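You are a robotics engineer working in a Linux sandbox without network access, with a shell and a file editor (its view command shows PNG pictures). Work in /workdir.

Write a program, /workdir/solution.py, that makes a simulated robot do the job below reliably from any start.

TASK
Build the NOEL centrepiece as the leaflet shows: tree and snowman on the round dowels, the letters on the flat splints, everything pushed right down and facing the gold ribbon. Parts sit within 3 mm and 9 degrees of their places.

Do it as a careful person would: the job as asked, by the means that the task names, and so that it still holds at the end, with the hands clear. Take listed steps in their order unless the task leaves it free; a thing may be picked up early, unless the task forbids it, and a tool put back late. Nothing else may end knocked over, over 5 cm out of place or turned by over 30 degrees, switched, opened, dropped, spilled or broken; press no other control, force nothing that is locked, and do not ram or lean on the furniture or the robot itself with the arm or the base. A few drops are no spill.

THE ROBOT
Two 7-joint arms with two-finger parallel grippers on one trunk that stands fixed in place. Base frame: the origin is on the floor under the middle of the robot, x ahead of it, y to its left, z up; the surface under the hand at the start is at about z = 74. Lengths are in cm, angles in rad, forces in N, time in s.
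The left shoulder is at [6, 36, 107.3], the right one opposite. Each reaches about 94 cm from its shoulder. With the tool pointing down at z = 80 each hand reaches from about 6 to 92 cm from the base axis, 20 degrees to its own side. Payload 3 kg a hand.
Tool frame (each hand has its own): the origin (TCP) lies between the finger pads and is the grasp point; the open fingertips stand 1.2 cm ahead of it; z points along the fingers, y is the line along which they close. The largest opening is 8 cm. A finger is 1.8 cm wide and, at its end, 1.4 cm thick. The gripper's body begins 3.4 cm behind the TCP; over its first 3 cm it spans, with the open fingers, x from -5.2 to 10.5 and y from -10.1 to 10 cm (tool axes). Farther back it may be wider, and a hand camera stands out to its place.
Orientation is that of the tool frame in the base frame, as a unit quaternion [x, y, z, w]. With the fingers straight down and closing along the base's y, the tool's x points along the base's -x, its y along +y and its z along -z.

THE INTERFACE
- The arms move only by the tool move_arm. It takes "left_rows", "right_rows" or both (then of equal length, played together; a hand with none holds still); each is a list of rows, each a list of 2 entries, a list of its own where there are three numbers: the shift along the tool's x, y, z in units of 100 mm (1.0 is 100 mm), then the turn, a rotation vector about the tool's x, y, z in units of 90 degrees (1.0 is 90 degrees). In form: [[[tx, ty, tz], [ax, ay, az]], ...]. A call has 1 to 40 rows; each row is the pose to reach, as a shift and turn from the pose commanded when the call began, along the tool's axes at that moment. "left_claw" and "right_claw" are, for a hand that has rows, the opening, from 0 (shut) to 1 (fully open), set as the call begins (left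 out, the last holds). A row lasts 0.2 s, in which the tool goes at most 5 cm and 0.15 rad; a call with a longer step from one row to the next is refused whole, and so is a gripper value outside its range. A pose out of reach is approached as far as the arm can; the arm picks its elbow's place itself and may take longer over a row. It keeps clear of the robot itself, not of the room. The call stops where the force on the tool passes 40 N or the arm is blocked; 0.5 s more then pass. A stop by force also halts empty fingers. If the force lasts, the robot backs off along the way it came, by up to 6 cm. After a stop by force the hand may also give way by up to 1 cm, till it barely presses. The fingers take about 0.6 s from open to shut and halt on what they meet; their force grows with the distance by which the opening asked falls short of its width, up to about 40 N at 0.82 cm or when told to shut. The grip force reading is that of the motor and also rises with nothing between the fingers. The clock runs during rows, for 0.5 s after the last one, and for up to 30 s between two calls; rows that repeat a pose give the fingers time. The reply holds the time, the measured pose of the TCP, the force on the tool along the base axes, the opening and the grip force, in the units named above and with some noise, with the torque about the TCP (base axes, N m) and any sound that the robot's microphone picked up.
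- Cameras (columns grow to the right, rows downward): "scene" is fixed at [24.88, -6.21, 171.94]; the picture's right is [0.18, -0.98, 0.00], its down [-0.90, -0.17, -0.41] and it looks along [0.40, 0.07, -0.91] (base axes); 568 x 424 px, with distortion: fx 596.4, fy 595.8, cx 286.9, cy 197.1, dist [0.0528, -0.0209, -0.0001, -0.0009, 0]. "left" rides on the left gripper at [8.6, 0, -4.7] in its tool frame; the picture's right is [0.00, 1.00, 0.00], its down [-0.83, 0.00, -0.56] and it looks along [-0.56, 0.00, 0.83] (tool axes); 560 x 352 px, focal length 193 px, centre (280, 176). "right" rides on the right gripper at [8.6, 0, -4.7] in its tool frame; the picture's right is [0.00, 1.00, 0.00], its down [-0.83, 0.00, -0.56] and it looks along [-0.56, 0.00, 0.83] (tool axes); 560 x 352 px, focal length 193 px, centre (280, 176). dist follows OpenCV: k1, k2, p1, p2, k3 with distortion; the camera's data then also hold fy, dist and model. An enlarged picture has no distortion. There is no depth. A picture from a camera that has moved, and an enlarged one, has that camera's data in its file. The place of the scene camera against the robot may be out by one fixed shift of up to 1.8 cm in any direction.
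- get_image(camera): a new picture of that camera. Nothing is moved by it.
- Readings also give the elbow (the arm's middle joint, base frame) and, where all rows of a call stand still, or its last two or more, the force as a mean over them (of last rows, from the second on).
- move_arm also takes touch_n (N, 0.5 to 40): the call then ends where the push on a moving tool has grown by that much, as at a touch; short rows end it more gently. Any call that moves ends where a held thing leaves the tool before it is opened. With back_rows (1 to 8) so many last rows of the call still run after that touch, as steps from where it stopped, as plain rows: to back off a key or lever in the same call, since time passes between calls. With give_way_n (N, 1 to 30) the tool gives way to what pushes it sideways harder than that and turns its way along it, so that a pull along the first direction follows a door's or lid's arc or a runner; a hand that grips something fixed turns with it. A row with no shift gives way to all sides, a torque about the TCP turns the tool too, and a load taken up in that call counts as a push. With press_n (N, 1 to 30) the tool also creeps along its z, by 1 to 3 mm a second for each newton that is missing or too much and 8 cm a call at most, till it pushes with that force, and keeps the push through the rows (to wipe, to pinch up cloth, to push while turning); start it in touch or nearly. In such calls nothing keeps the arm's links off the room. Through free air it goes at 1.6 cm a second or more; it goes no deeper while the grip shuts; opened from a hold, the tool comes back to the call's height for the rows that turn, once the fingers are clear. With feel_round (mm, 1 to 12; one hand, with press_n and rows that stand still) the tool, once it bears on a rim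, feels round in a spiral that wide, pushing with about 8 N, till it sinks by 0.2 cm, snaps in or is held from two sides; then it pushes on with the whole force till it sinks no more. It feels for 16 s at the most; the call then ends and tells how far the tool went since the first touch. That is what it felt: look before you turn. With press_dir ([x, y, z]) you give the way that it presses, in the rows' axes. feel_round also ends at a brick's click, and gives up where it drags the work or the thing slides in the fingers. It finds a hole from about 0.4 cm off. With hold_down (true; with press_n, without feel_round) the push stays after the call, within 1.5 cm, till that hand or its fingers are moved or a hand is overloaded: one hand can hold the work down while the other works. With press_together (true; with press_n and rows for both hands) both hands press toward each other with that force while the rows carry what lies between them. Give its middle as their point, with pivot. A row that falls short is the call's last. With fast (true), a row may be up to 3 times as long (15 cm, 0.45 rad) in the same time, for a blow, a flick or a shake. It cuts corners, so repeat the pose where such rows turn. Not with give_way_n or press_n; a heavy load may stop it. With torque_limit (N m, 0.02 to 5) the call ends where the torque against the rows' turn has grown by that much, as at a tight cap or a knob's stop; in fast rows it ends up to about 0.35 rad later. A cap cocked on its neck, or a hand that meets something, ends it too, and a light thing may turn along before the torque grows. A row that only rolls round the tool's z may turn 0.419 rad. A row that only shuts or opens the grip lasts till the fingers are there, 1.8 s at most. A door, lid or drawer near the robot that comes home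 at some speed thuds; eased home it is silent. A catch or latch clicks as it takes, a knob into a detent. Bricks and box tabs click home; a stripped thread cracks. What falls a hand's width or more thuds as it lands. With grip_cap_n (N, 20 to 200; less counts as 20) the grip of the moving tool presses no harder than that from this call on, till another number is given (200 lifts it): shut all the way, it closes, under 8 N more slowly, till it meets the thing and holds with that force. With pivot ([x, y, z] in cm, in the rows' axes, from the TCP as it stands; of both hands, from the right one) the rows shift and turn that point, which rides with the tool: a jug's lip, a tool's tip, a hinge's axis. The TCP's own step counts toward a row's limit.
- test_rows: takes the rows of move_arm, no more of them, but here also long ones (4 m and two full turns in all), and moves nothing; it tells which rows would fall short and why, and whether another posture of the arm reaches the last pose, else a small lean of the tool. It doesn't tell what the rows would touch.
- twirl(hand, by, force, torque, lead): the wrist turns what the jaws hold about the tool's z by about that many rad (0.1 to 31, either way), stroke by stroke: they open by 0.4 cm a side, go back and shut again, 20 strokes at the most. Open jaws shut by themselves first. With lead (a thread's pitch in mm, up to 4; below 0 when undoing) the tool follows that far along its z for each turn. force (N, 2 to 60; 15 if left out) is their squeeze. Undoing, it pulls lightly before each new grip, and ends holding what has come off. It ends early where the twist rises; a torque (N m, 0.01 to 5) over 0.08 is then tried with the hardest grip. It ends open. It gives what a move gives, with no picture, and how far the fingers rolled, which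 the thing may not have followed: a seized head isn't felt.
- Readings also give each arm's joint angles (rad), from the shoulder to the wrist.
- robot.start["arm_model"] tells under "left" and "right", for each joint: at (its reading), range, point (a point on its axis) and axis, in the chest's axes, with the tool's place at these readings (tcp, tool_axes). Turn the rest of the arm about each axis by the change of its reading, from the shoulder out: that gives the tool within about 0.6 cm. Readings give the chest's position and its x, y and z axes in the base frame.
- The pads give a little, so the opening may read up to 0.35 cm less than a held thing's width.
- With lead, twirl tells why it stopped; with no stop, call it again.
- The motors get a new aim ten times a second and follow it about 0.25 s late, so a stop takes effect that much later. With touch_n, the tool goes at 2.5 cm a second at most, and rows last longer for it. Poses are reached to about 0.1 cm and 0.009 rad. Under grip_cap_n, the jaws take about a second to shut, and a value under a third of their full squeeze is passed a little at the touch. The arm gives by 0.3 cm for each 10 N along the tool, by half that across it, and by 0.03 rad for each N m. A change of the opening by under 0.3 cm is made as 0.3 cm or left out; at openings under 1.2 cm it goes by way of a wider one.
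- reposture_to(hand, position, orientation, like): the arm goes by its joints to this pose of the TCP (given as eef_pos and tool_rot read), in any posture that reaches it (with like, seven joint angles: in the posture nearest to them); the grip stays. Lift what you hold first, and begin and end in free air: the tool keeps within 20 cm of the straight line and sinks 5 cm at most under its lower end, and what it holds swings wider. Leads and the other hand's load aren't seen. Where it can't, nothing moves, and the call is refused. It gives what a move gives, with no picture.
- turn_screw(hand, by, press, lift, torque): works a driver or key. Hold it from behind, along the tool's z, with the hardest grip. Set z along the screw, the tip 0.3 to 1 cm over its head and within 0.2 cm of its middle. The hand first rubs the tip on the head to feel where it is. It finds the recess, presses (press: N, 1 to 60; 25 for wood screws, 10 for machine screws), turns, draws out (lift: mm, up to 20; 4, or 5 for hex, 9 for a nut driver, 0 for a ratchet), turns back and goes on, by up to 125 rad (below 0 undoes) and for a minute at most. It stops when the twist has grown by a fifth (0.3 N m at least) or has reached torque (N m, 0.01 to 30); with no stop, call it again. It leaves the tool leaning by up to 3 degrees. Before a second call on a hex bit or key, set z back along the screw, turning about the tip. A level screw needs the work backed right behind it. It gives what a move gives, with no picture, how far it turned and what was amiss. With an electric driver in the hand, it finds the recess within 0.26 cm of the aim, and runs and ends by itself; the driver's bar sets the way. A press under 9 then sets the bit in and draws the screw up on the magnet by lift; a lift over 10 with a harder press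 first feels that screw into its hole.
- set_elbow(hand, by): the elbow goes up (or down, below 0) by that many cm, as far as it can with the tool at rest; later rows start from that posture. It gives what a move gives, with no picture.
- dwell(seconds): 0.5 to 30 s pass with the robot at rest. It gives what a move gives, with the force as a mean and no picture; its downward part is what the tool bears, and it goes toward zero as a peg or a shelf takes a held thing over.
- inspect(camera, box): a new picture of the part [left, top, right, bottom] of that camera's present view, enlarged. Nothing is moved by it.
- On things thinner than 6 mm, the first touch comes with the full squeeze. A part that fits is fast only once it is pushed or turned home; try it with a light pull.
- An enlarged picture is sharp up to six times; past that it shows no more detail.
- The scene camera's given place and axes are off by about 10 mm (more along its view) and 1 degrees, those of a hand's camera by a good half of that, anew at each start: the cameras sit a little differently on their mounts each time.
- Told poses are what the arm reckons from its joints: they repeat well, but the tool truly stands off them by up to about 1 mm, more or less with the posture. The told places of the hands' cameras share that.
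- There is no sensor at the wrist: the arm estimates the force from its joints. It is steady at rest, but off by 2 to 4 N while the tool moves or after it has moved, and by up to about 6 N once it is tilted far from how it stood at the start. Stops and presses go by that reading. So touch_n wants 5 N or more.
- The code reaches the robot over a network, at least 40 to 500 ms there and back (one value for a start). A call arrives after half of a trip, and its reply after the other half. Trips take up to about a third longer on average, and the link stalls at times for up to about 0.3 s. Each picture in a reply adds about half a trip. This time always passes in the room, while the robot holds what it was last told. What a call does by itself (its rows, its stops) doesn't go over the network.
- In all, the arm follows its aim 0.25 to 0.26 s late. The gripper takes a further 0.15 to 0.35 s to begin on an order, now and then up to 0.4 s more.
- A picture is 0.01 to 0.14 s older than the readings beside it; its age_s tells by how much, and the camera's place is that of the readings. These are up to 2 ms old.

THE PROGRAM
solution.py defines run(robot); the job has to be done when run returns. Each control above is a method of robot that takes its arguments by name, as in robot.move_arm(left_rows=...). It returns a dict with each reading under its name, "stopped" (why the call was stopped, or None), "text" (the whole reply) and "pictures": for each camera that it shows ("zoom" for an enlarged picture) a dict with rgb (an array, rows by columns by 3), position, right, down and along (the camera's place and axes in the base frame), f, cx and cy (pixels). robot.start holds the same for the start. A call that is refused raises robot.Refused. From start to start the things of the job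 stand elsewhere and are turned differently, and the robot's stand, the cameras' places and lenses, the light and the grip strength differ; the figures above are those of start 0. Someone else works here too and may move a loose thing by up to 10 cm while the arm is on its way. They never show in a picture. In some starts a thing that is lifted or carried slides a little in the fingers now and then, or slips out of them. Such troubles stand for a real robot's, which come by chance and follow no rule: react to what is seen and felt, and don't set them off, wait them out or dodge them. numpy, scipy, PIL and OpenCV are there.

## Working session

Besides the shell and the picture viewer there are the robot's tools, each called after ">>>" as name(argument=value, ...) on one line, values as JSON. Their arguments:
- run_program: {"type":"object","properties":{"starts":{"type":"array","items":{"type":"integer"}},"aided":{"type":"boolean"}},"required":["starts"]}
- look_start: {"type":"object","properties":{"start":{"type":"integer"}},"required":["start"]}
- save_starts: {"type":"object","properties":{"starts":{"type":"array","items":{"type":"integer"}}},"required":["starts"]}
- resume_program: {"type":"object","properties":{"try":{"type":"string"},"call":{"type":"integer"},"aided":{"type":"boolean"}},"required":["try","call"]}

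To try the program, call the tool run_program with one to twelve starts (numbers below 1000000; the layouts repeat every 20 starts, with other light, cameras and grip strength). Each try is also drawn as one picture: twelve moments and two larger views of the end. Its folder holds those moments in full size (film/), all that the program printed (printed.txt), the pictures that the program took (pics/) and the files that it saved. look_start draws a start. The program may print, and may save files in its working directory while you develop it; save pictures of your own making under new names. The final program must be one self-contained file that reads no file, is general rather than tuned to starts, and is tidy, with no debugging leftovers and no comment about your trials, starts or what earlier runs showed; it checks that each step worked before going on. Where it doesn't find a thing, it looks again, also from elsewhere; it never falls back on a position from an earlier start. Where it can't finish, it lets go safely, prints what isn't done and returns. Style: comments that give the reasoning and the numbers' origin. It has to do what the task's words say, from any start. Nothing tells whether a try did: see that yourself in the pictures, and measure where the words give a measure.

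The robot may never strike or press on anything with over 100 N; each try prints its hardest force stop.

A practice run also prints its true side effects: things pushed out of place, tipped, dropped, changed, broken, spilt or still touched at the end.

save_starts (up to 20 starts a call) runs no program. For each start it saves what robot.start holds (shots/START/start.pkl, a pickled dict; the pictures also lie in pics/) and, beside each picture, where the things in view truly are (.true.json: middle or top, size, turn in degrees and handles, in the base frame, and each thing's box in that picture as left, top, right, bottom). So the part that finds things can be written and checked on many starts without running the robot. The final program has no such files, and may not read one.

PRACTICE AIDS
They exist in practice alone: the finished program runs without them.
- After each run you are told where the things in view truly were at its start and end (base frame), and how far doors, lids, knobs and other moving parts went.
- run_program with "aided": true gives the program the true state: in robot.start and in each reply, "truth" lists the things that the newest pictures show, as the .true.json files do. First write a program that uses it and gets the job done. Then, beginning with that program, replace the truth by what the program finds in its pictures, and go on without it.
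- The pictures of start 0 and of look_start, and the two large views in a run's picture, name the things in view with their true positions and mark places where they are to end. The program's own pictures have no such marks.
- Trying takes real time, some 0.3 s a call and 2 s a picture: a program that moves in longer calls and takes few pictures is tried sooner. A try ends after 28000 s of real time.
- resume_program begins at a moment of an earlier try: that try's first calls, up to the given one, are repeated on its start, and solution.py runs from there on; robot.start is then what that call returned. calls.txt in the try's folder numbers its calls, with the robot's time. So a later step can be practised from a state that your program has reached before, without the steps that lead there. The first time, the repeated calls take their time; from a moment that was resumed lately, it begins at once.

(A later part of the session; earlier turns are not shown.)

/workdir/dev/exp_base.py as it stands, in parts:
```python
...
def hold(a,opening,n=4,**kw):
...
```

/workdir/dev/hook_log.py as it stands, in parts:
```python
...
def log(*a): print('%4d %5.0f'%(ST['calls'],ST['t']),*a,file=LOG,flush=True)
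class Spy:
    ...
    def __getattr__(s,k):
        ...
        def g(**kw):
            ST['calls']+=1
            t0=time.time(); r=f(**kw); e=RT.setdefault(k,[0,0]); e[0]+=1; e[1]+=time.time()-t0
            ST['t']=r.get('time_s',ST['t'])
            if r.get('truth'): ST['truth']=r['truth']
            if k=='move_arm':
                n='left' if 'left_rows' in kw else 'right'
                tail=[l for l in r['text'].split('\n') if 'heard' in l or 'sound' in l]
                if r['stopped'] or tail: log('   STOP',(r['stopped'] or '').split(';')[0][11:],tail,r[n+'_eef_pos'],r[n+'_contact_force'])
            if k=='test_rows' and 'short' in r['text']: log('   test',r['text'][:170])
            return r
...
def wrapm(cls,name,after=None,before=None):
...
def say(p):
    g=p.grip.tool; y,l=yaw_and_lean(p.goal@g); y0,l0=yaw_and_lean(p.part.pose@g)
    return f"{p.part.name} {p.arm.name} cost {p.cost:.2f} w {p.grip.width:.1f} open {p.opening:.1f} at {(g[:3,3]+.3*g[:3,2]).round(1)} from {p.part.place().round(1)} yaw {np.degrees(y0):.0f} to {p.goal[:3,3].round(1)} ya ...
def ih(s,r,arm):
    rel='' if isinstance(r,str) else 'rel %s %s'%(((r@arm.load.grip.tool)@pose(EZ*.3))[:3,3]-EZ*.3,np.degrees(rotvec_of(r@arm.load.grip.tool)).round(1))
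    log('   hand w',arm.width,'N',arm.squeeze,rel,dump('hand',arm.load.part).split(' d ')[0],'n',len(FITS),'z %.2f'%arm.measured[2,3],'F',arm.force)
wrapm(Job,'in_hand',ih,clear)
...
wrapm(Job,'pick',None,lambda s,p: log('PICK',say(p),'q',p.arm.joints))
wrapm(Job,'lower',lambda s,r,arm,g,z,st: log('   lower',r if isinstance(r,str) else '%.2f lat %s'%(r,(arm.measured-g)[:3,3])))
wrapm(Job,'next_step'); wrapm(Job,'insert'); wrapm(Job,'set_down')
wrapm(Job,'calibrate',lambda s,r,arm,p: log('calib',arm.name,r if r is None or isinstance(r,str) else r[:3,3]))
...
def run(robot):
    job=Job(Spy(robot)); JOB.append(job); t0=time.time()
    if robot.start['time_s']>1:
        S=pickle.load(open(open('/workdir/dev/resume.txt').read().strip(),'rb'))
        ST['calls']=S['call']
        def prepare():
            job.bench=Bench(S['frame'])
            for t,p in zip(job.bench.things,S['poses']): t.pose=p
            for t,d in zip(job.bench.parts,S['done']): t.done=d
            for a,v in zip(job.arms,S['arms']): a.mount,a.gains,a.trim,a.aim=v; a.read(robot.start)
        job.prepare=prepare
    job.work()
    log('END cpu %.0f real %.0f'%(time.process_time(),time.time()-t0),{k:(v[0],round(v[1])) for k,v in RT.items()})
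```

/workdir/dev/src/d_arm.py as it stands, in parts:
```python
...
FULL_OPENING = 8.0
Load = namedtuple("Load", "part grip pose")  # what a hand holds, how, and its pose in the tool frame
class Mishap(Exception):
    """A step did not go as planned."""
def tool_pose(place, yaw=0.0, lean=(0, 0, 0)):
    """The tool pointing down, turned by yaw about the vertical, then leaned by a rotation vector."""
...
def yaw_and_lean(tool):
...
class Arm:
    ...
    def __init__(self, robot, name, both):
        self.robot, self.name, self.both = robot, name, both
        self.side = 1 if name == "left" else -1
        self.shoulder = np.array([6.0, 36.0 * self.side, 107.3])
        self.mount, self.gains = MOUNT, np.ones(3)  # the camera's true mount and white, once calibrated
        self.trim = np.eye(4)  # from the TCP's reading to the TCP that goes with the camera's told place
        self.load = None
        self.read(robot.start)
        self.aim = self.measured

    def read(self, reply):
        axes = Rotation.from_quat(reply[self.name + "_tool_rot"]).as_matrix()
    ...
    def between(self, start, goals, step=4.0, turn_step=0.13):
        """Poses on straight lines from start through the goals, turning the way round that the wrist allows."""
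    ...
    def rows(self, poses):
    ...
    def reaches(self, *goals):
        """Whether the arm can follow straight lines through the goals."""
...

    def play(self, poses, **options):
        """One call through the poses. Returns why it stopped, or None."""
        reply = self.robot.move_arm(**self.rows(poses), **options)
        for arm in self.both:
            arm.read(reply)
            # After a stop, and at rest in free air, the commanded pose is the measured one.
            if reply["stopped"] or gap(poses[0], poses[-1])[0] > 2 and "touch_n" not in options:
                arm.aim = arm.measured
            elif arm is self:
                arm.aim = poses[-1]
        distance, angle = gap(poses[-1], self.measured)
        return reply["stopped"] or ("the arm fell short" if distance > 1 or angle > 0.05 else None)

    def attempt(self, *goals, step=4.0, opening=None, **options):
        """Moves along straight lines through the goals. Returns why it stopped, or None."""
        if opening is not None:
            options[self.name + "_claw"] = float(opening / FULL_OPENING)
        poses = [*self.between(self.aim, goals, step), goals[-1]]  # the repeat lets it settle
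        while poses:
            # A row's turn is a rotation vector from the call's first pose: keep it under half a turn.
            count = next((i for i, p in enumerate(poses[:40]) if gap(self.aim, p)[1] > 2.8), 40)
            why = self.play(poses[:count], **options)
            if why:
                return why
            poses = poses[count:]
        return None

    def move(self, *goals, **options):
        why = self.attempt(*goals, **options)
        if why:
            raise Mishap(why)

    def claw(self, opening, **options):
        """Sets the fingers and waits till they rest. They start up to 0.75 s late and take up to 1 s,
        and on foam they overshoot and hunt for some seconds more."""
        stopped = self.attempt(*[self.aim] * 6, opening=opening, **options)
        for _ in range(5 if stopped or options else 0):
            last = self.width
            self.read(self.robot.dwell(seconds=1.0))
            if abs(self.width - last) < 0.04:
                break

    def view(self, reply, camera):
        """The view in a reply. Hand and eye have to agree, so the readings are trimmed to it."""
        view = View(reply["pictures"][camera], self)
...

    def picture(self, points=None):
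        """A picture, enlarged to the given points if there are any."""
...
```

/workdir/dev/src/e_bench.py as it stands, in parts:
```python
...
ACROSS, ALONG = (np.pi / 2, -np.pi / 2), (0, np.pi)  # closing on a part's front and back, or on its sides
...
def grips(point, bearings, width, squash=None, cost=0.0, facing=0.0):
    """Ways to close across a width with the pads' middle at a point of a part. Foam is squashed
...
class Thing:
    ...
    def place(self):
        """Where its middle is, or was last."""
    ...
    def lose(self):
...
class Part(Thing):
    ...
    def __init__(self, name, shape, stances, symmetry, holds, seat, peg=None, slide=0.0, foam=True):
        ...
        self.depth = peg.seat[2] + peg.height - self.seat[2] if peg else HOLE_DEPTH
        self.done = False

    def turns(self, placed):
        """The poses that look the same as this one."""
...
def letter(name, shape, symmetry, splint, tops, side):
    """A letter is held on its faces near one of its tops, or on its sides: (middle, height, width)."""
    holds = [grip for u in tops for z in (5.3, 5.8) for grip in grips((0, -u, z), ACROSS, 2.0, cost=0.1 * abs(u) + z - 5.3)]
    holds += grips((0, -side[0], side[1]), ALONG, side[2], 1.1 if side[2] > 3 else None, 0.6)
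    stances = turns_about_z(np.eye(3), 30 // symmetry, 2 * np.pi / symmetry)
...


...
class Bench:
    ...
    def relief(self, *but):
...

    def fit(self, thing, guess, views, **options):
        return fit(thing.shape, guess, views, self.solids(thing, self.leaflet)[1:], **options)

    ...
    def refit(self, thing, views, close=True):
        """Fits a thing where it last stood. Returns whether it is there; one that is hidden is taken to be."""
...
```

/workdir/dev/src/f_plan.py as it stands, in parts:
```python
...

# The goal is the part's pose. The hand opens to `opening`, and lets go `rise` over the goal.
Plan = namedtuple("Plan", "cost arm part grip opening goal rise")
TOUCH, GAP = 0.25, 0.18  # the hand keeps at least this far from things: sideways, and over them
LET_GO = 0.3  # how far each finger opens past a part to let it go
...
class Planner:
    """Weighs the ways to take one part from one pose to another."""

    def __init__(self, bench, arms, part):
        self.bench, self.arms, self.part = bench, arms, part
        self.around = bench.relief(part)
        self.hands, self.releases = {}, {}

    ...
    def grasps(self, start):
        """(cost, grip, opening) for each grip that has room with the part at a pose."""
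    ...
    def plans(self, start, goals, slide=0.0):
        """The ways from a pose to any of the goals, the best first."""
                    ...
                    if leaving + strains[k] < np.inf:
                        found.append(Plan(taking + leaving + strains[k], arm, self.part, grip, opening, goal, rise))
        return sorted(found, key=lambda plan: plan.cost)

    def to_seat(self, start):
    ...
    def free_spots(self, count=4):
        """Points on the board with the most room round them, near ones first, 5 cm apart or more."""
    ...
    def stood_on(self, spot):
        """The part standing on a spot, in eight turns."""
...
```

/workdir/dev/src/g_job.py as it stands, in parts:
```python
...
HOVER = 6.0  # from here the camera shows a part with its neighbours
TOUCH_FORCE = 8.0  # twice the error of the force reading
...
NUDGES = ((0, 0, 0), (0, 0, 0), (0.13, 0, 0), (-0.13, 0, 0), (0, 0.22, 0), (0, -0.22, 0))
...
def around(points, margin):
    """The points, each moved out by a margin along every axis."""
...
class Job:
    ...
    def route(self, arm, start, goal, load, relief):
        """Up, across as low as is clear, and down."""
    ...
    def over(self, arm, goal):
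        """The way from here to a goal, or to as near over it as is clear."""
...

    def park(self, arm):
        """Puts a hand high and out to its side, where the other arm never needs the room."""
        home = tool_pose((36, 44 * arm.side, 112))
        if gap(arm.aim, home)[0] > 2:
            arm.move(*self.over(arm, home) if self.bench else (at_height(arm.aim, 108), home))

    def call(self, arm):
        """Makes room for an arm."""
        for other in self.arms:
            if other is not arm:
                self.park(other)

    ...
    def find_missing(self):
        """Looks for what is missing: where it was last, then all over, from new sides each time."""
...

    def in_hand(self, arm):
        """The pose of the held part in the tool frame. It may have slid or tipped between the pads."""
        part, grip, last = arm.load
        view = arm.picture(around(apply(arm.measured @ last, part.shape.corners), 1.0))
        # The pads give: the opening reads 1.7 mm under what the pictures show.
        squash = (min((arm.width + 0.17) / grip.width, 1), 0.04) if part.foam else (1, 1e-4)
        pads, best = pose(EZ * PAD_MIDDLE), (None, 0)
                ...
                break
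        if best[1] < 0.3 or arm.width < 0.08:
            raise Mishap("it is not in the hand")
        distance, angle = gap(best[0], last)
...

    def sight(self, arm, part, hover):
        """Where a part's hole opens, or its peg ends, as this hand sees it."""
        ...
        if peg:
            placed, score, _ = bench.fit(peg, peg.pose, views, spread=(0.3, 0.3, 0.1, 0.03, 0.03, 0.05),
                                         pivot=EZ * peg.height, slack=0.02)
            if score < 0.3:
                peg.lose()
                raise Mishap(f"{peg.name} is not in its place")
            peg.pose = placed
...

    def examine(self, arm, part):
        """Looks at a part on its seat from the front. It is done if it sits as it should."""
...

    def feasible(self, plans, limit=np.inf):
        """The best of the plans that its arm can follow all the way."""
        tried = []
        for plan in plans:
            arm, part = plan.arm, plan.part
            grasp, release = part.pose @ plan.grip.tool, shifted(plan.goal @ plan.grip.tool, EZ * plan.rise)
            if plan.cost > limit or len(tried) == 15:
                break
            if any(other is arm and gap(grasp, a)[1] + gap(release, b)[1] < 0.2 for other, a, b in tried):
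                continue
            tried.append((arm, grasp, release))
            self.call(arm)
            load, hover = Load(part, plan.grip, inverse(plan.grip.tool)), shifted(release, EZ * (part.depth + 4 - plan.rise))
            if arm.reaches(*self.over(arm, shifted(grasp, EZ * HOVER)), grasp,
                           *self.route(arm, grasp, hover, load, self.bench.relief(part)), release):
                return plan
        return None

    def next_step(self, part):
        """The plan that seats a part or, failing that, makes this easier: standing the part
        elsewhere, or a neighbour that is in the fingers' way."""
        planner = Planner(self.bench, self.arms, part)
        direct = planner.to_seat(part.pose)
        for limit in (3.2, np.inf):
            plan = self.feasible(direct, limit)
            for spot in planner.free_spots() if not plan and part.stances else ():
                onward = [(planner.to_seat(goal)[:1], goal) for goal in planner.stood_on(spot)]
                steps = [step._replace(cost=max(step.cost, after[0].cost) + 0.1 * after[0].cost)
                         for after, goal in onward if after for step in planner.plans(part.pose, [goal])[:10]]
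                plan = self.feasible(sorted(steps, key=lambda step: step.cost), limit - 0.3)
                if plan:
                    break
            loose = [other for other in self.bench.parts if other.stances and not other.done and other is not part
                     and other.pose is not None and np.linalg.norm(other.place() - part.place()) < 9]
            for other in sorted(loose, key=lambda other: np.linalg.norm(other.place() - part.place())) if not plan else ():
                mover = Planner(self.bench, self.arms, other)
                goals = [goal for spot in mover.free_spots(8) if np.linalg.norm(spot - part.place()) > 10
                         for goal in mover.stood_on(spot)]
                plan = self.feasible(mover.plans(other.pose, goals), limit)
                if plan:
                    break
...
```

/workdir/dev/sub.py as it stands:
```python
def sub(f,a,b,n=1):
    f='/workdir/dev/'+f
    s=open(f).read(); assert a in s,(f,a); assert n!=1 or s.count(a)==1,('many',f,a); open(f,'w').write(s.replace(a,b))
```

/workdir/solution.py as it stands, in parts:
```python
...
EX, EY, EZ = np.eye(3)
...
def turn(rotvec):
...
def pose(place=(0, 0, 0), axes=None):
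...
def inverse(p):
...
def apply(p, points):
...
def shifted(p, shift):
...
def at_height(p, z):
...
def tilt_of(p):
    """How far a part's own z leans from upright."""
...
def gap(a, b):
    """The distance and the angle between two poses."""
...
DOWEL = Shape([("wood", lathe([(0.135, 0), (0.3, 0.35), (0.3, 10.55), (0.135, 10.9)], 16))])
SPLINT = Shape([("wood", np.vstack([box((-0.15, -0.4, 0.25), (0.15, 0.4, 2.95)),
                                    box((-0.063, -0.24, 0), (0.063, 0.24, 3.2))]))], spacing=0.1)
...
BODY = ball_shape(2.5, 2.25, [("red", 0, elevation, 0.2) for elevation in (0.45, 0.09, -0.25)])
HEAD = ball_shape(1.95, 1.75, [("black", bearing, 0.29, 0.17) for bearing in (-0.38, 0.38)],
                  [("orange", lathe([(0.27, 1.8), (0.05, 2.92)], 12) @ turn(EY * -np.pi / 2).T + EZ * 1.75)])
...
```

```bash
cd /workdir/runs; for r in 021 022 023 024 025 026; do echo == $r; grep -E "PICK|lower|examine|MISHAP|loosened|STOP|hand w" ${r}_start4/log.txt | grep -B2 -A3 -E "lower" | cut -c1-150 | head -48; done | head -170
```

```text
== 021
 119   148    hand w 0.54 rel [0.01 0.02 0.04] [0.1 1.3 0.4] [5] sc 0.98 seen 16 n 1 z 88.02 F [0.8 0.3 1. ]
 122   153    hand w 0.54 rel [0.   0.01 0.01] [ 0.3 -1.3  0.1] [6] sc 0.99 seen 14 n 1 z 86.13 F [ 1.4 -0.1  0.6]
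 122   153    lower 0.14 lat [-0.01 -0.47]
 124   155    hand w 0.54 rel [-0.03  0.01  0.01] [ 0.4 -1.4  0.3] [7] sc 0.98 seen 11 n 1 z 84.56 F [ 1.3 -1.5  1.2]
 124   155    lower 0.06 lat [ 0.05 -0.19]
 132   165   examine the tree's dowel (array([-0.06,  0.1 , -0.  ]), 'yaw -30.4 tilt 1.8') [8] sc 0.93 seen 37
 133   165 PICK the snowman's dowel left cost 1.14 w 0.6 open 2.0 at [0.  0.  8.8] from [59.1 15.  80.2] yaw -61 to [ 48.4 -17.2  75.5] yaw -90 lean [
 144   182    hand w 0.54 rel [0.02 0.02 0.01] [ 0.1 -0.1 -0.2] [11] sc 0.97 seen 16 n 1 z 87.82 F [0.2 0.  0. ]
--
 154   192    hand w 0.54 rel [0.04 0.02 0.05] [ 0.1 -0.5  0.1] [13] sc 0.94 seen 16 n 1 z 87.94 F [0.7 0.9 1. ]
 157   196    hand w 0.54 rel [0.02 0.03 0.04] [ 0.3 -2.8  0.1] [14] sc 0.90 seen 14 n 1 z 86.01 F [ 0.6 -0.2  1.3]
 157   196    lower -0.01 lat [-0.  -0.5]
 159   198    hand w 0.54 rel [0.01 0.02 0.04] [ 0.5 -4.8  0.2] [15] sc 0.95 seen 11 n 1 z 84.56 F [0.  0.2 2.5]
 159   198    lower 0.04 lat [ 0.02 -0.53]
 167   209   examine the snowman's dowel (array([ 0.11,  0.  , -0.04]), 'yaw -29.5 tilt 1.6') [16] sc 0.94 seen 37
 168   209 PICK the largest tier left cost 1.42 w 5.6 open 7.0 at [0.  0.  1.1] from [50.8  9.  75.7] yaw -76 to [48.4 -2.8 77.6] yaw -75 lean [ 0. -0
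 176   223    STOP stopped in row 5 (left hand): the held thing left the tool; the commanded pose is now the measured one [] [50.79, 9.01, 76.19] [1.1
--
 264   320    hand w 4.43 rel [-0.03  0.03 -0.01] [-0.   0.1 -1.2] [30] sc 0.97 seen 22 n 1 z 88.96 F [0.4 0.6 0. ]
 267   324    hand w 4.46 rel [-0.04  0.03 -0.16] [-0.  -0.1 -0.8] [31] sc 0.97 seen 21 n 1 z 87.21 F [0.8 0.  3.2]
 267   324    lower 0.28 lat [0.01 0.02]
 269   328    hand w 5.33 rel [-0.28  0.05 -0.14] [-1.   5.1  0.6] [32] sc 0.71 seen 20 n 1 z 83.07 F [0.6 0.8 1. ]
 269   328    lower -0.03 lat [ 0.13 -0.17]
 277   338   examine the largest tier (array([0.08, 0.18, 0.02]), 'yaw -44.7 tilt 0.1') [33] sc 0.93 seen 52
 278   338    test left hand would fall short: row 10, 11 (row 10: joint 7 at its end (1 is at the shoulder); short by 0.9 cm and 0.698 rad; another p
 279   338    test left hand would fall short: row 11, 12 (row 11: joint 7 at its end (1 is at the shoulder); short by 0.4 cm and 0.454 rad; another p
--
 304   369    hand w 3.53 rel [0.32 0.03 0.09] [-0.2  0.6  0.4] [39] sc 0.91 seen 22 n 1 z 88.93 F [ 1.6  0.1 -0.3]
 307   373    hand w 3.53 rel [ 0.38  0.04 -0.14] [ 0.3  1.8 -0.2] [40] sc 0.91 seen 21 n 1 z 87.15 F [ 0.7 -0.2  2.5]
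 307   373    lower 0.29 lat [ 0.01 -0.11]
 309   378    hand w 4.39 rel [ 0.42  0.03 -0.2 ] [-0.1  3.7  0.2] [41] sc 0.91 seen 18 n 1 z 82.92 F [0.  0.9 3. ]
 309   378    lower 0.10 lat [ 0.04 -0.1 ]
 317   390   examine the large tier (array([0.06, 0.04, 0.05]), 'yaw -5.0 tilt 0.2') [42] sc 0.89 seen 47
 319   397    test right hand would fall short: row 12, 13 (row 12: joint 7 at its end (1 is at the shoulder); short by 0.1 cm and 0.227 rad; another 
 320   397    test right hand would fall short: row 11, 12 (row 11: joint 7 at its end (1 is at the shoulder); short by 0.5 cm and 0.82 rad; another p
--
 338   423    STOP stopped in row 6 (left hand): the force on the tool changed by as much as was asked; the commanded pose now lies on the row's line,
 339   423    hand w 2.63 rel [ 0.28  0.03 -0.28] [ 0.1  2.6 -0.1] [47] sc 0.94 seen 18 n 1 z 76.35 F [ 0.2 -1.  -0.1]
 339   423    lower 0.34 lat [ 0.08 -0.04]
 343   429 PICK the small tier left cost 0.94 w 3.6 open 5.0 at [0.  0.  1.1] from [47.9 21.  75.8] yaw -60 to [48.4 -2.8 81.6] yaw -90 lean [ 0. -0.]
 353   447    hand w 2.66 rel [0.04 0.04 0.01] [0.1 0.2 0.1] [50] sc 0.95 seen 15 n 1 z 79.22 F [0.8 1.8 0. ]
 361   455    hand w 2.66 rel [0.03 0.03 0.01] [0.1 0.2 0.1] [52] sc 0.92 seen 15 n 1 z 91.92 F [1.2 0.  1.3]
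 363   457    hand w 2.66 rel [0.04 0.03 0.01] [0.  0.2 0. ] [53] sc 0.93 seen 15 n 1 z 89.05 F [0.7 0.7 0.8]
 366   461    hand w 2.66 rel [0.04 0.04 0.  ] [0.3 0.4 0. ] [54] sc 0.93 seen 15 n 1 z 87.35 F [0.3 1.  4.8]
 366   461    lower 0.27 lat [ 0.02 -0.11]
 368   466    hand w 3.64 rel [ 0.07  0.02 -0.01] [ 0.1  0.4 -0.2] [55] sc 0.92 seen 14 n 1 z 83.29 F [0.6 1.7 0.2]
 368   466    lower 0.08 lat [-0.04 -0.07]
 376   476   examine the small tier (array([-0.02, -0.02,  0.04]), 'yaw 108.9 tilt 0.3') [56] sc 0.92 seen 38
== 022
== 023
== 024
== 025
  23   547    hand w 0.97 rel [-0.01  0.03 -0.06] [ 0.1  0.2 -0.5] [6] sc 0.78 seen 15 n 1 z 91.55 F [0.2 2.1 0.7]
  26   551    hand w 0.97 rel [-0.01  0.03 -0.06] [ 0.1  0.4 -0.2] [7] sc 0.78 seen 15 n 1 z 89.63 F [ 1.5  1.5 -0.4]
  26   551    lower 0.02 lat [ 0.05 -0.07  0.03]
  28   552    hand w 0.97 rel [-0.    0.03 -0.06] [ 0.1  0.4 -0.2] [8] sc 0.80 seen 15 n 1 z 89.52 F [0.9 0.9 0.8]
  28   552    lower 0.11 lat [-0.03 -0.1   0.09]
  36   562   examine the star (array([-0.11, -0.08,  0.  ]), 'yaw -0.7 tilt 0.1') [9] sc 0.90 seen 50
  38   567 PICK the body right cost 1.19 w 5.0 open 6.4 at [0.  0.  2.3] from [ 68.3 -35.6  76.1] yaw -76 to [ 48.4 -17.2  77.6] yaw -0 lean [ 0. -0.]
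  45   577    STOP row 2 (right hand): the held thing left the tool [] [68.43, -35.49, 76.32] [-0.8, 0.8, 1.4]
--
  61   595    hand w 3.96 rel [ 0.04  0.06 -0.06] [ 0.1 -0.8  0. ] [15] sc 0.86 seen 19 n 1 z 90.14 F [0.3 0.  0.1]
  64   599    hand w 3.96 rel [ 0.01  0.06 -0.26] [ 0.  -0.8 -0. ] [16] sc 0.87 seen 17 n 1 z 88.29 F [-1.  -0.1  2.9]
  64   599    lower 0.25 lat [0.07 0.11 0.06]
  65   602    STOP row 8 (right hand): the force on the tool changed by as much as was asked [] [48.63, -17.01, 87.01] [0.3, -0.5, 2.7]
  66   602    hand w 4.07 rel [-0.28  0.08 -1.12] [0.1 1.4 0.7] [17] sc 0.74 seen 17 n 8 z 87.08 F [ 0.3 -0.5  2.7]
  66   602    lower 4.79 lat [0.25 0.19 3.75]
  75   610    hand w 3.96 rel [-0.2  -0.01 -1.25] [ -0.2 -11.2   1.8] [19] sc 0.37 seen 19 n 12 z 91.75 F [ 2.  -3.  -0.2]
  77   612    hand w 3.96 rel [-0.08 -0.12  0.03] [ -1.5 -24.6  -0.1] [20] sc 0.43 seen 16 n 12 z 88.94 F [0.2 1.3 2.4]
  80   617    hand w 3.96 rel [-0.63 -0.    0.87] [ -1.2 -46.4   0.8] [21] sc 0.32 seen 17 n 12 z 88.27 F [ 2.4 -0.1  1.9]
  80   617    lower -0.89 lat [ 0.05 -0.01 -0.05]
  82   622    hand w 3.96 rel [-0.98 -0.    2.33] [ -1.  -24.1  -0.3] [22] sc 0.58 seen 22 n 12 z 83.03 F [0.6 0.1 2.9]
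  82   622    lower -2.49 lat [ 0.03  0.02 -0.02]
  90   631   examine the body (array([ 0.13,  0.08, -0.01]), 'yaw -0.1 tilt 2.3') [23] sc 0.81 seen 50
  91   631 PICK the head right cost 1.04 w 3.9 open 5.3 at [0.  0.  1.8] from [ 54.7 -34.8  76.5] yaw -79 to [ 48.4 -17.2  82.1] yaw -45 lean [8. 8.] 
  99   643    STOP row 3 (right hand): the held thing left the tool [] [55.2, -35.09, 76.68] [1.1, 1.5, 1.1]
--
 115   660    hand w 2.84 rel [1.01 0.   0.1 ] [ 0.5  2.8 -5.8] [29] sc 0.85 seen 22 n 1 z 89.72 F [ 0.1 -1.7  2.4]
 118   665    hand w 2.88 rel [ 1.02  0.01 -0.05] [ 0.1  4.9 -4.3] [30] sc 0.82 seen 22 n 1 z 87.82 F [0.7 0.9 4. ]
 118   665    lower 0.21 lat [0.05 0.05 0.07]
 119   668    STOP row 13 (right hand): the force on the tool changed by as much as was asked [] [49.26, -17.87, 85.45] [1.5, -0.9, 4.7]
 120   668    hand w 2.95  [31] sc 0.25 seen 19 n 12 z 85.52 F [ 1.5 -0.9  4.7]
 120   668   MISHAP in_hand it is not in the hand
 120   668    lower MISHAP
 120   668   MISHAP lower it is not in the hand
 120   668   MISHAP insert it is not in the hand
 123   671    hand w 2.81 rel [0.8  0.01 1.33] [ 0.4  1.8 -4.4] [32] sc 0.31 seen 18 n 12 z 89.94 F [ 0.1  0.9 -1.1]
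 124   671    test right hand would fall short: row 7, 8, 9 (row 7: joint 7 at its end (1 is at the shoulder); short by 0.3 cm and 1.047 rad; another 
== 026
 527   656    hand w 4.03 N 1.7 rel [-0.    0.06  0.46] [ 0.1 -1.  -7.6] [15] sc 0.86 seen 25 n 1 z 90.58 F [0.6 1.8 0.7]
 530   660    hand w 4.07 N 2.4 rel [0.   0.06 0.32] [ 0.1 -1.1 -9. ] [16] sc 0.88 seen 23 n 1 z 88.89 F [-0.7  0.7  2.1]
 530   660    lower 0.19 lat [-0.01 -0.04  0.03]
 532   664    loosened 4.68 0.1
 534   669    hand w 4.68 N 0.1 rel [0.54 0.06 1.66] [  0.9 -15.1 -10.1] [17] sc 0.46 seen 20 n 45 z 83.36 F [0.1 0.1 1.3]
 542   677   examine the body (array([0.1 , 0.07, 0.04]), 'yaw 5.1 tilt 0.5') [18] sc 0.84 seen 51
--
 569   709    hand w 2.95 N 1.8 rel [0.68 0.07 0.13] [-0.5 -0.1  1.5] [25] sc 0.87 seen 21 n 1 z 89.64 F [ 1.6 -0.2  1.9]
 572   713    hand w 2.95 N 2.2 rel [0.69 0.07 0.08] [-0.6  0.4  1.7] [26] sc 0.88 seen 21 n 1 z 87.93 F [ 0.  -0.8  3.1]
 572   713    lower 0.07 lat [0.02 0.05 0.04]
 574   717    loosened 3.56 0.1
 576   722    hand w 3.64 N 1.6 rel [0.65 0.05 0.1 ] [-0.9  1.2  1.1] [27] sc 0.90 seen 20 n 1 z 84.07 F [0.1 0.6 3.1]
 584   730   examine the head (array([0.07, 0.02, 0.04]), 'yaw 1.4 tilt 0.5') [28] sc 0.87 seen 47
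--
 609   762    STOP row 8 (right hand): the force on the tool changed by as much as was asked [] [48.67, -16.98, 87.96] [-0.4, -0.1, 1.4]
 610   762    hand w 1.37 N 21.5 rel [-0.08  0.08  0.04] [-0.1 -0.9 -0.3] [36] sc 0.83 seen 15 n 1 z 88.01 F [-0.4 -0.1  1.4]
 610   762    lower 0.43 lat [0.19 0.18 0.44]
 619   769    hand w 1.37 N 21.7 rel [-0.07  0.07  0.03] [-0.2 -0.6 -0.3] [38] sc 0.82 seen 15 n 1 z 92.07 F [ 0.7  0.7 -0.3]
 621   771    hand w 1.37 N 21.5 rel [-0.05  0.07  0.02] [-0.3 -0.2 -0.2] [39] sc 0.79 seen 15 n 1 z 89.30 F [0.2 0.3 2.3]
 624   776    hand w 2.16 N 21.2 rel [-0.03  0.04  0.08] [-0.  -0.3 -0.4] [40] sc 0.85 seen 13 n 1 z 87.53 F [1.1 0.8 0. ]
 624   776    lower -0.09 lat [-0.08  0.04 -0.05]
 626   780    loosened 2.23 14.6
 628   781    hand w 2.23 N 14.5 rel [-0.06  0.04  0.1 ] [-0.1 -1.2 -0.3] [41] sc 0.86 seen 14 n 1 z 87.25 F [0.9 1.8 1.9]
 636   790   examine the hat (array([0.14, 0.02, 0.01]), 'yaw 46.5 tilt 0.5') [42] sc 0.81 seen 43
--
 660   820    hand w 0.25 N 23.0 rel [ 0.02  0.04 -0.03] [-0.   1.1  0.4] [48] sc 0.96 seen 4 n 1 z 82.02 F [0.3 0.4 0.8]
 663   824    hand w 0.25 N 23.0 rel [-0.01  0.04 -0.04] [-0.2  0.1 -0.4] [49] sc 0.98 seen 2 n 1 z 80.26 F [ 1.9 -0.1  1.4]
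 663   824    lower -0.04 lat [-0.    0.06 -0.04]
 665   826    hand w 0.25 N 23.5 rel [0.62 0.01 1.19] [ 0.  -0.   0.1] [50] sc 0.64 seen 1 n 45 z 79.13 F [-0.2  0.8  3.5]
 673   837   examine the O's splint (array([0.08, 0.05, 0.08]), 'yaw -1.3 tilt 0.1') [51] sc 0.93 seen 9
 675   841 PICK the N's splint left cost 1.33 w 0.3 open 1.7 at [0. 0. 3.] from [39.3 16.7 76.4] yaw -90 to [42.2  0.7 75.5] yaw -90 lean [-24.   0.] 
--
 697   868    hand w 0.22 N 23.2 rel [0.13 0.02 0.  ] [-0.   0.7  0.5] [57] sc 0.96 seen 4 n 1 z 82.11 F [ 0.8  2.1 -1.5]
 700   872    hand w 0.22 N 23.1 rel [0.08 0.   0.01] [ 0.2 -0.2  1. ] [58] sc 0.98 seen 3 n 1 z 80.43 F [ 0.6  1.4 -0.4]
 700   872    lower 0.06 lat [ 0.01 -0.02  0.06]
 702   874    hand w 0.22 N 23.2 rel [0.09 0.01 0.01] [ 0.1 -0.1  0.3] [59] sc 0.93 seen 1 n 1 z 79.28 F [ 1.4  0.7 -0.6]
 710   885   examine the N's splint (array([0.08, 0.05, 0.02]), 'yaw 0.4 tilt 0.2') [60] sc 0.93 seen 9
 711   885 PICK the E's splint left cost 1.49 w 0.3 open 1.7 at [0. 0. 3.] from [39.3 19.3 76.4] yaw -90 to [ 42.2 -13.4  75.5] yaw -90 lean [-24.   0
--
 734   914    hand w 0.22 N 23.2 rel [0.09 0.03 0.18] [-0.   0.8 -0. ] [66] sc 0.97 seen 4 n 1 z 82.26 F [ 1.8  0.6 -0.4]
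 737   918    hand w 0.22 N 22.8 rel [0.05 0.02 0.18] [ 0.  -0.1  0.6] [67] sc 0.95 seen 3 n 1 z 80.59 F [1.4 2.2 2.2]
 737   918    lower 0.12 lat [-0.07 -0.11  0.07]
 739   920    hand w 0.22 N 22.9 rel [0.05 0.01 0.18] [-0.1 -0.1  0.5] [68] sc 0.90 seen 1 n 1 z 79.54 F [ 1.4  3.5 -0.1]
 747   931   examine the E's splint (array([-0.04,  0.  ,  0.08]), 'yaw -1.1 tilt 0.4') [69] sc 0.91 seen 9
 748   931    test left hand would fall short: row 7, 8, 9, 10 (row 7: joint 2, 7 at its end (1 is at the shoulder); short by 0.3 cm and 0.454 rad; an
--
 773   965    hand w 0.76 N 19.2 rel [ 0.08  0.04 -0.05] [ 0.1  1.3 -0. ] [75] sc 0.98 seen 5 n 1 z 82.10 F [-1.7  0.5 -0.8]
 776   969    hand w 0.76 N 19.2 rel [ 0.05  0.04 -0.03] [ 0.   0.1 -0. ] [76] sc 0.97 seen 3 n 1 z 80.27 F [-0.9 -0.4 -1.5]
```

```bash
cd /workdir/dev; cp -r src src_ctx4; cat > /tmp/e1.py <<'EOF'
import sys; sys.path.insert(0,'/workdir/dev')
from sub import sub
f='src/d_arm.py'
sub(f,'''        self.aim = self.measured

    def read(''','''        self.aim, self.first_joints = self.measured, self.joints

    def read(''')
sub(f,'''    def play(self, poses, **options):''','''    def twisted(self):
        """Where the upper arm passes the vertical, the joints at its two ends may wind up against each other."""
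        return abs(self.joints[2]) > 0.8

    def untwist(self, goal):
        """Goes to a pose in free air by the joints, in the posture of the start."""
        told = goal @ inverse(self.trim)
        try:
            reply = self.robot.reposture_to(hand=self.name, position=list(told[:3, 3]), like=list(self.first_joints),
                                            orientation=list(Rotation.from_matrix(told[:3, :3]).as_quat()))
        except self.robot.Refused:
            return
        for arm in self.both:
            arm.read(reply)
            arm.aim = arm.measured

    def play(self, poses, **options):''')
sub(f,'''        reply = self.robot.move_arm(**self.rows(poses), **options)
        for arm''','''        try:
            reply = self.robot.move_arm(**self.rows(poses), **options)
        except self.robot.Refused as refusal:
            raise Mishap(f"a move was refused ({refusal})")
        for arm''')
s=open('/workdir/dev/'+f).read()
a=s.index('        while poses:\n'); b=s.index('    def move(self')
s=s[:a]+'''        alarms = 0
        while poses:
            # A row's turn is a rotation vector from the call's first pose: keep it under half a turn.
            count = next((i for i, p in enumerate(poses[:40]) if gap(self.aim, p)[1] > 2.8), 40)
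            why = self.play(poses[:count], **options)
            if not why:
                poses = poses[count:]
            elif "left the tool" in why and alarms < 3 and (not self.load or self.holds()):
                # Foam that settles in the jaws is reported as lost, too: go on from here.
                nearest = np.argmin([np.dot(gap(self.aim, p), (1, 10)) for p in poses[:count]])
                poses, alarms = self.between(self.aim, [*poses[nearest + 1:], poses[-1]], step), alarms + 1
            else:
                return why
        return None

'''+s[b:]
a=s.index('    def claw(self'); b=s.index('    def view(self')
s=s[:a]+'''    def wait(self):
        self.read(self.robot.dwell(seconds=0.5))

    def claw(self, opening, cap=200, rest=2):
        """Sets the fingers, which start up to 0.75 s late and take up to 1 s. Returns whether they
        came to rest for that many half seconds: on foam they overshoot and may hunt."""
        self.play([self.aim] * 4, **{self.name + "_claw": float(opening / FULL_OPENING)}, grip_cap_n=cap)
        widths = [self.width]
        for _ in range(7):
            self.wait()
            widths.append(self.width)
            if len(widths) > rest and np.ptp(widths[-rest - 1:]) < 0.05:
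                return True
        return False

    def close(self, opening):
        """Closes to an opening, or shut with the least force. Returns whether the grip will last:
        fingers that rest wider than asked start to hunt later on, and lose what they hold."""
        if not opening:
            return self.claw(0, cap=20)
        return self.claw(opening, rest=4) and -0.3 < self.width - opening < 0.03

    def holds(self):
        """Whether the fingers press on something. Empty, they read under 0.3 N unless they are shut."""
        for _ in range(3):
            if self.squeeze > 0.6 and self.width > 0.08:
                return True
            self.wait()
        return False

'''+s[b:]
open('/workdir/dev/'+f,'w').write(s)

f='src/e_bench.py'
sub(f,'''    holds = [grip for u in tops for z in (5.3, 5.8) for grip in grips((0, -u, z), ACROSS, 2.0, cost=0.1 * abs(u) + z - 5.3)]
    holds += grips((0, -side[0], side[1]), ALONG, side[2], 1.1 if side[2] > 3 else None, 0.6)''',
'''    holds = [grip for u in tops for z in (5.3, 5.8) for grip in grips((0, -u, z), ACROSS, 2.0, 0.33, 0.2 * abs(u) + z - 5.3)]
    holds += grips((0, -side[0], side[1]), ALONG, side[2], 1.1 if side[2] > 3 else 0.35, 0.6)''')
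sub(f,'''        self.done = False

    def turns''','''        self.done = self.moved = False

    def turns''')
sub(f,'''    def fit(self, thing, guess''','''    def threaded(self, part):
        """Whether a part is on its peg or in its hole."""
        x, y, z = apply(inverse(self.frame), part.pose[:3, 3]) - part.seat
        return np.hypot(x, y) < 0.7 and -0.5 < z < part.depth - 0.2 and tilt_of(part.pose) < 0.35

    def fit(self, thing, guess''')

f='src/f_plan.py'
sub(f,'''# The goal is the part's pose. The hand opens to `opening`, and lets go `rise` over the goal.
Plan = namedtuple("Plan", "cost arm part grip opening goal rise")''','''# Start and goal are the part's poses. The hand opens to `opening`, and lets go `rise` over the goal.
Plan = namedtuple("Plan", "cost arm part grip opening start goal rise")''')
sub(f,'''    def __init__(self, bench, arms, part):
        self.bench, self.arms, self.part = bench, arms, part
        self.around = bench.relief(part)''','''    def __init__(self, bench, arms, part, *without):
        self.bench, self.arms, self.part = bench, arms, part
        self.around = bench.relief(part, *without)''')
sub(f,'grip, opening, goal, rise))','grip, opening, start, goal, rise))')

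f='src/g_job.py'
s=open('/workdir/dev/'+f).read()
a=s.index('    def park(self'); b=s.index('    def call(self')
s=s[:a]+'''    def park(self, arm):
        """Puts a hand high and out to its side, where the other arm never needs the room."""
        home = tool_pose((36, 44 * arm.side, 112))
        if gap(arm.aim, home)[0] > 2:
            way = self.over(arm, home) if self.bench else (at_height(arm.aim, 108), home)
            arm.attempt(*way if arm.reaches(*way) else [at_height(arm.aim, 112)])
        if (arm.twisted() or gap(arm.aim, home)[0] > 2) and arm.measured[2, 3] > 105:
            arm.untwist(home)

'''+s[b:]
s=s.replace('''        for other in self.arms:
            if other is not arm:
                self.park(other)''','''        for other in self.arms:
            if other is not arm or arm.twisted():
                self.park(other)''')
a=s.index('    def in_hand(self'); b=s.index('        view = arm.picture(around(apply(arm.measured @ last')
s=s[:a]+'''    def in_hand(self, arm):
        """The pose of the held part in the tool frame. It may have slid or tipped between the pads."""
        part, grip, last = arm.load
        if not arm.holds():
            raise Mishap("it is not in the hand")
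'''+s[b:]
s=s.replace('''        if best[1] < 0.3 or arm.width < 0.08:
            raise Mishap("it is not in the hand")''','''        if best[1] < 0.3:
            raise Mishap("it can't be made out in the hand")''')
s=s.replace('''            placed, score, _ = bench.fit(peg, peg.pose, views, spread=(0.3, 0.3, 0.1, 0.03, 0.03, 0.05),
                                         pivot=EZ * peg.height, slack=0.02)
            if score < 0.3:
                peg.lose()
                raise''','''            placed, score, seen = bench.fit(peg, peg.pose, views, spread=(0.3, 0.3, 0.1, 0.03, 0.03, 0.05),
                                            pivot=EZ * peg.height, slack=0.02)
            if seen > 1 and score < 0.3:
                peg.lose()
                peg.done = False
                raise''')
a=s.index('    def feasible(self')
s=s[:a]+'''    def feasible(self, plans, limit=np.inf):
        """The best of the plans that its arm can follow all the way."""
        tried = []
        for plan in plans:
            arm, part = plan.arm, plan.part
            grasp, release = plan.start @ plan.grip.tool, shifted(plan.goal @ plan.grip.tool, EZ * plan.rise)
            if plan.cost > limit or len(tried) == 15:
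                break
            if any(other is arm and gap(grasp, a)[1] + gap(release, b)[1] < 0.2 for other, a, b in tried):
                continue
            tried.append((arm, grasp, release))
            self.call(arm)
            load, hover = Load(part, plan.grip, inverse(plan.grip.tool)), shifted(release, EZ * (part.depth + 4 - plan.rise))
            if arm.reaches(*self.over(arm, shifted(grasp, EZ * HOVER)), grasp,
                           *self.route(arm, grasp, hover, load, self.bench.relief(part)), release):
                return plan
        return None

    def detour(self, planner, limit):
        """A plan that stands a part elsewhere, from where it can be seated."""
        for spot in planner.free_spots():
            legs = [(planner.plans(planner.part.pose, [goal]), planner.to_seat(goal)) for goal in planner.stood_on(spot)]
            for first, second in sorted(filter(all, legs), key=lambda leg: leg[0][0].cost + 2 * leg[1][0].cost)[:3]:
                plan = first[0].cost < limit and self.feasible(second, limit) and self.feasible(first, limit)
                if plan:
                    return plan
        return None

    def clearing(self, part, limit):
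        """A plan that takes the neighbour away that hinders the fingers most."""
        options = []
        for other in self.bench.loose_near(part, 12):
            cost = min((plan.cost for plan in Planner(self.bench, self.arms, part, other).to_seat(part.pose)), default=np.inf)
            if cost <= limit:
                options.append((cost, np.linalg.norm(other.place() - part.place()), other))
        for *_, other in sorted(options, key=lambda option: option[:2]):
            mover = Planner(self.bench, self.arms, other)
            goals = [goal for spot in mover.free_spots(8) if np.linalg.norm(spot - part.place()) > 10
                     for goal in mover.stood_on(spot)]
            plan = self.feasible(mover.plans(other.pose, goals), limit)
            if plan:
                return plan
        return None

    def next_step(self, part):
        """The plan that seats a part. Where that is tight or out of reach, one that makes it much easier."""
        planner = Planner(self.bench, self.arms, part)
        plan = self.feasible(planner.to_seat(part.pose))
        if not self.bench.threaded(part) and (not plan or plan.cost > 3.2 and not part.moved):
            limit = plan.cost - 1.2 if plan else np.inf
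            plan = part.stances and self.detour(planner, limit) or self.clearing(part, limit) or plan
        if not plan:
            raise Mishap("there is no room for a grip")
        return plan

    def approach(self, plan):
        """Brings the open fingers round a part."""
        arm, part, grip, bench = plan.arm, plan.part, plan.grip, self.bench
        self.call(arm)
        arm.move(*self.over(arm, shifted(part.pose @ grip.tool, EZ * HOVER)), opening=plan.opening)
        # Someone may have moved things meanwhile: look before going down, and again before closing.
        wide, views = arm.picture(), [arm.picture(around(apply(part.pose, part.shape.corners), 1.5))]
        if not all([*(bench.refit(other, [wide], False) for other in bench.loose_near(part, 14)), bench.refit(part, views)]):
            raise Mishap("something has been moved")
        if not any(free is grip for _, free, _ in Planner(bench, self.arms, part).grasps(part.pose)):
            raise Mishap("the grip has no room")
        grasp = part.pose @ grip.tool
        arm.move(at_height(grasp, arm.aim[2, 3]), shifted(grasp, EZ * 4))
        if arm.attempt(grasp, step=0.5, touch_n=TOUCH_FORCE) and arm.measured[2, 3] > grasp[2, 3] + 0.2:
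            raise Mishap("the fingers met something")

    def take(self, plan):
        """Closes on a part, anew until the grip is steady and central: a ball may dodge the pads."""
        arm, part, grip = plan.arm, plan.part, plan.grip
        for tries_left in reversed(range(5)):
            if not self.bench.refit(part, [arm.picture(around(apply(part.pose, part.shape.corners), 0.8))]):
                raise Mishap("it has moved")
            shift = (part.pose @ grip.tool - arm.measured)[:3, 3] * (1, 1, 0)
            if np.linalg.norm(shift) > 0.08:
                arm.move(shifted(arm.aim, shift), step=0.3)
            stood, steady = part.pose, arm.close(grip.shut)
            # The jaws centre the part and square it to the pads.
            slid = (inverse(arm.measured) @ stood @ grip.tool)[:3, 3] * (1, 0, 1)
            arm.load = Load(part, grip, pose(slid) @ inverse(grip.tool))
            part.lose()
            held = self.in_hand(arm) if arm.holds() or not grip.shut or not tries_left else arm.load.pose
            if not tries_left or steady and arm.holds() and abs((held @ grip.tool)[0, 3]) < 0.5:
                return
            arm.claw(plan.opening)
            part.pose, arm.load = shifted(stood, (arm.measured @ held - stood)[:3, 3] * (1, 1, 0)), None

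    def pick(self, plan):
        arm = plan.arm
        self.approach(plan)
        self.take(plan)
        arm.move(shifted(arm.aim, EZ * 3), step=0.5, touch_n=2 * TOUCH_FORCE)
        arm.move(*self.over(arm, arm.aim))
        self.in_hand(arm)

    def let_go(self, arm, placed):
        part, grip, _ = arm.load
        arm.claw(grip.width + 2 * LET_GO)
        part.pose, arm.load = placed, None
        arm.move(shifted(arm.aim, EZ * 3), step=0.8)

    def engage(self, arm, entry, tool):
        """Lowers the held part 5.5 mm past its entry. Returns whether it went on: one that is held
        up slides in the fingers before the arm feels it, so the picture decides."""
        arm.attempt(shifted(entry, -EZ * 0.55) @ tool, step=0.12, touch_n=1.25 * TOUCH_FORCE)
        return (arm.measured @ self.in_hand(arm))[2, 3] < entry[2, 3] - 0.17

    def insert(self, plan):
        arm, part, seat = plan.arm, plan.part, plan.goal
        planner = Planner(self.bench, self.arms, part)
        for nudge in NUDGES:
            hover = shifted(seat @ inverse(arm.load.pose), EZ * (part.depth + 4))
            entry = pose(self.sight(arm, part, hover) + self.bench.frame[:3, :3] @ nudge, seat[:3, :3])
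            arm.move(*self.over(arm, hover))
            for height in (1.2, 0.35):
                tool = inverse(self.in_hand(arm))
                arm.move(shifted(entry, EZ * height) @ tool, step=1.5, touch_n=TOUCH_FORCE)
            # A loose dowel is drawn upright by what goes onto it; a splint stays as it was seen.
            end = seat if part.peg and part.peg.shape is DOWEL else at_height(entry, seat[2, 3])
            rise = planner.release(end @ tool, plan.grip, part.slide)[1]
            if rise > part.slide + 0.3:
                raise Mishap("it has slid too far in the fingers")
            if self.engage(arm, entry, tool):
                # Squashed foam has a narrow hole and jams on the peg. Pushed on, a tier or the hat
                # spreads the jaws; a ball or a letter would ride up in them, so the jaws give way first.
                if part.shape in (BODY, HEAD) or part.peg and part.peg.shape is SPLINT and arm.width < 0.78 * plan.grip.width:
                    arm.claw(plan.grip.width - 0.3)
                # Where the hand has room, go 1 mm past the seat: the arm's give makes that 3 N.
                arm.attempt(shifted(end, EZ * (min(rise, part.slide) or -0.1)) @ tool, step=0.25, touch_n=1.5 * TOUCH_FORCE)
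                self.let_go(arm, end)
                return self.examine(arm, part)
            arm.move(at_height(arm.aim, hover[2, 3]), step=1.0)
        raise Mishap("it won't go on")

    def adjust(self, plan):
        """Turns a part that is on its peg and pushes it down, in a grip too loose to narrow its hole."""
        arm, part, grip = plan.arm, plan.part, plan.grip
        self.approach(plan)
        arm.close(grip.width - 0.35 if part.foam else 0)
        arm.load = Load(part, grip, inverse(arm.measured) @ part.pose)
        goal = shifted(plan.goal, EZ * (plan.rise or -0.1) + (part.pose - plan.goal)[:3, 3] * (1, 1, 0))
        arm.attempt(goal @ inverse(arm.load.pose), step=0.25, touch_n=1.5 * TOUCH_FORCE)
        self.let_go(arm, plan.goal)
        self.examine(arm, part)

    def set_down(self, plan):
        arm = plan.arm
        arm.move(*self.over(arm, plan.goal @ inverse(arm.load.pose)))
        tool = plan.goal @ inverse(self.in_hand(arm))
        arm.move(shifted(tool, EZ * 0.8), step=1.5)
        arm.attempt(tool, step=0.15, touch_n=TOUCH_FORCE)
        self.let_go(arm, plan.goal)
        plan.part.moved = True

    def put_away(self, arm):
        """Stands the held part on a free spot."""
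        part, grip, _ = arm.load
        tool, planner = inverse(self.in_hand(arm)), Planner(self.bench, [arm], part)
        goals = [goal for spot in planner.free_spots() for goal in planner.stood_on(spot)]
        costs = [cost + strain for cost, _, (strain,) in (planner.release(goal @ tool, grip, 0) for goal in goals)]
        for cost, goal in sorted(zip(costs, goals), key=lambda entry: entry[0]):
            if cost < np.inf and arm.reaches(*self.over(arm, goal @ tool), goal @ tool):
                return self.set_down(Plan(0, arm, part, grip, 0, None, goal, 0))

    def recover(self):
        """After a mishap: lifts the hands clear and frees them."""
        for arm in self.arms:
            try:
                if arm.load:
                    arm.load.part.last_place = arm.measured[:3, 3]
                    if not arm.holds():
                        arm.claw(arm.load.grip.width + 2 * LET_GO)
                        arm.load = None
                arm.move(*self.over(arm, arm.aim))
                if arm.load:
                    self.put_away(arm)
            except Mishap:
                pass
            if arm.load:
                arm.claw(FULL_OPENING)
                arm.load = None

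    def build(self, part):
        """Works on one part until it is done. Returns whether it is."""
        for _ in range(6):
            try:
                self.find_missing()
                if part.pose is None or part.peg and not part.peg.done:
                    break
                plan = self.next_step(part)
                if self.bench.threaded(part):
                    self.adjust(plan)
                    return True
                self.pick(plan)
                if plan.part is part and gap(plan.goal, self.bench.seat(part))[0] < 0.01:
                    self.insert(plan)
                    return True
                self.set_down(plan)
            except Mishap as mishap:
                print(f"{part.name}: {mishap}")
                self.recover()
        return False

    def work(self):
        self.prepare()
        for part in self.bench.parts:
            if not part.done and not self.build(part):
                break
        for arm in self.arms:
            self.park(arm)
        undone = [part.name for part in self.bench.parts if not part.done]
        print("Not done: " + ", ".join(undone) if undone else "The centrepiece is built.")


def run(robot):
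    Job(robot).work()
'''
open('/workdir/dev/'+f,'w').write(s)
sub('src/e_bench.py','''    def threaded(self''','''    def loose_near(self, part, distance):
        """The parts near one that stand free on the table."""
        return [other for other in self.parts if other.stances and not other.done and other is not part
                and other.pose is not None and np.linalg.norm(other.place() - part.place()) < distance]

    def threaded(self''')
f='hook_log.py'
sub(f,'''wrapm(Job,'lower',lambda s,r,arm,g,z,st: log('   lower',r if isinstance(r,str) else '%.2f lat %s'%(r,(arm.measured-g)[:3,3])))''',
'''LAST={}
wrapm(Job,'engage',lambda s,r,arm,e,t: log('   engage',r,'' if isinstance(r,str) else 'foot %s'%((arm.measured@LAST['held']-e)[:3,3])))
wrapm(Job,'adjust',None,lambda s,p: log('ADJUST',say(p)))
wrapm(Job,'let_go',None,lambda s,arm,pl: log('   let go w',arm.width,arm.squeeze,'F',arm.force,'foot',(arm.measured@LAST.get('held',np.eye(4))-pl)[:3,3]))
wrapm(Arm,'close',lambda s,r,o: log('   close %.2f'%o,r,s.width,s.squeeze))
wrapm(Arm,'untwist',lambda s,r,g: log('   untwist',s.name,s.joints,gap(s.measured,g)),lambda s,g: log('   twisted',s.joints))
wrapm(Job,'next_step',lambda s,r,p: time.process_time()-LAST['c']>8 and log('   planned in %.0f'%(time.process_time()-LAST['c'])),lambda s,p: LAST.update(c=time.process_time()))''')
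sub(f,"wrapm(Job,'next_step'); wrapm(Job,'insert')","wrapm(Job,'pick'); wrapm(Job,'insert')")
sub(f,"def ih(s,r,arm):\n","def ih(s,r,arm):\n    if not isinstance(r,str): LAST['held']=r\n")
sub(f,"y0,l0=yaw_and_lean(p.part.pose@g)","y0,l0=yaw_and_lean(p.start@g)")
sub(f,"if k=='test_rows' and 'short' in r['text']: log('   test',r['text'][:170])","if k=='test_rows' and 'short' in r['text']: log('   test',r['text'][:5],r['text'].split('(',1)[-1][:110])")
EOF
python3 /tmp/e1.py && ./build.sh hook_log.py && python3 -m pyflakes ../solution.py 2>/dev/null | head; echo ok
```

```text
ok
```

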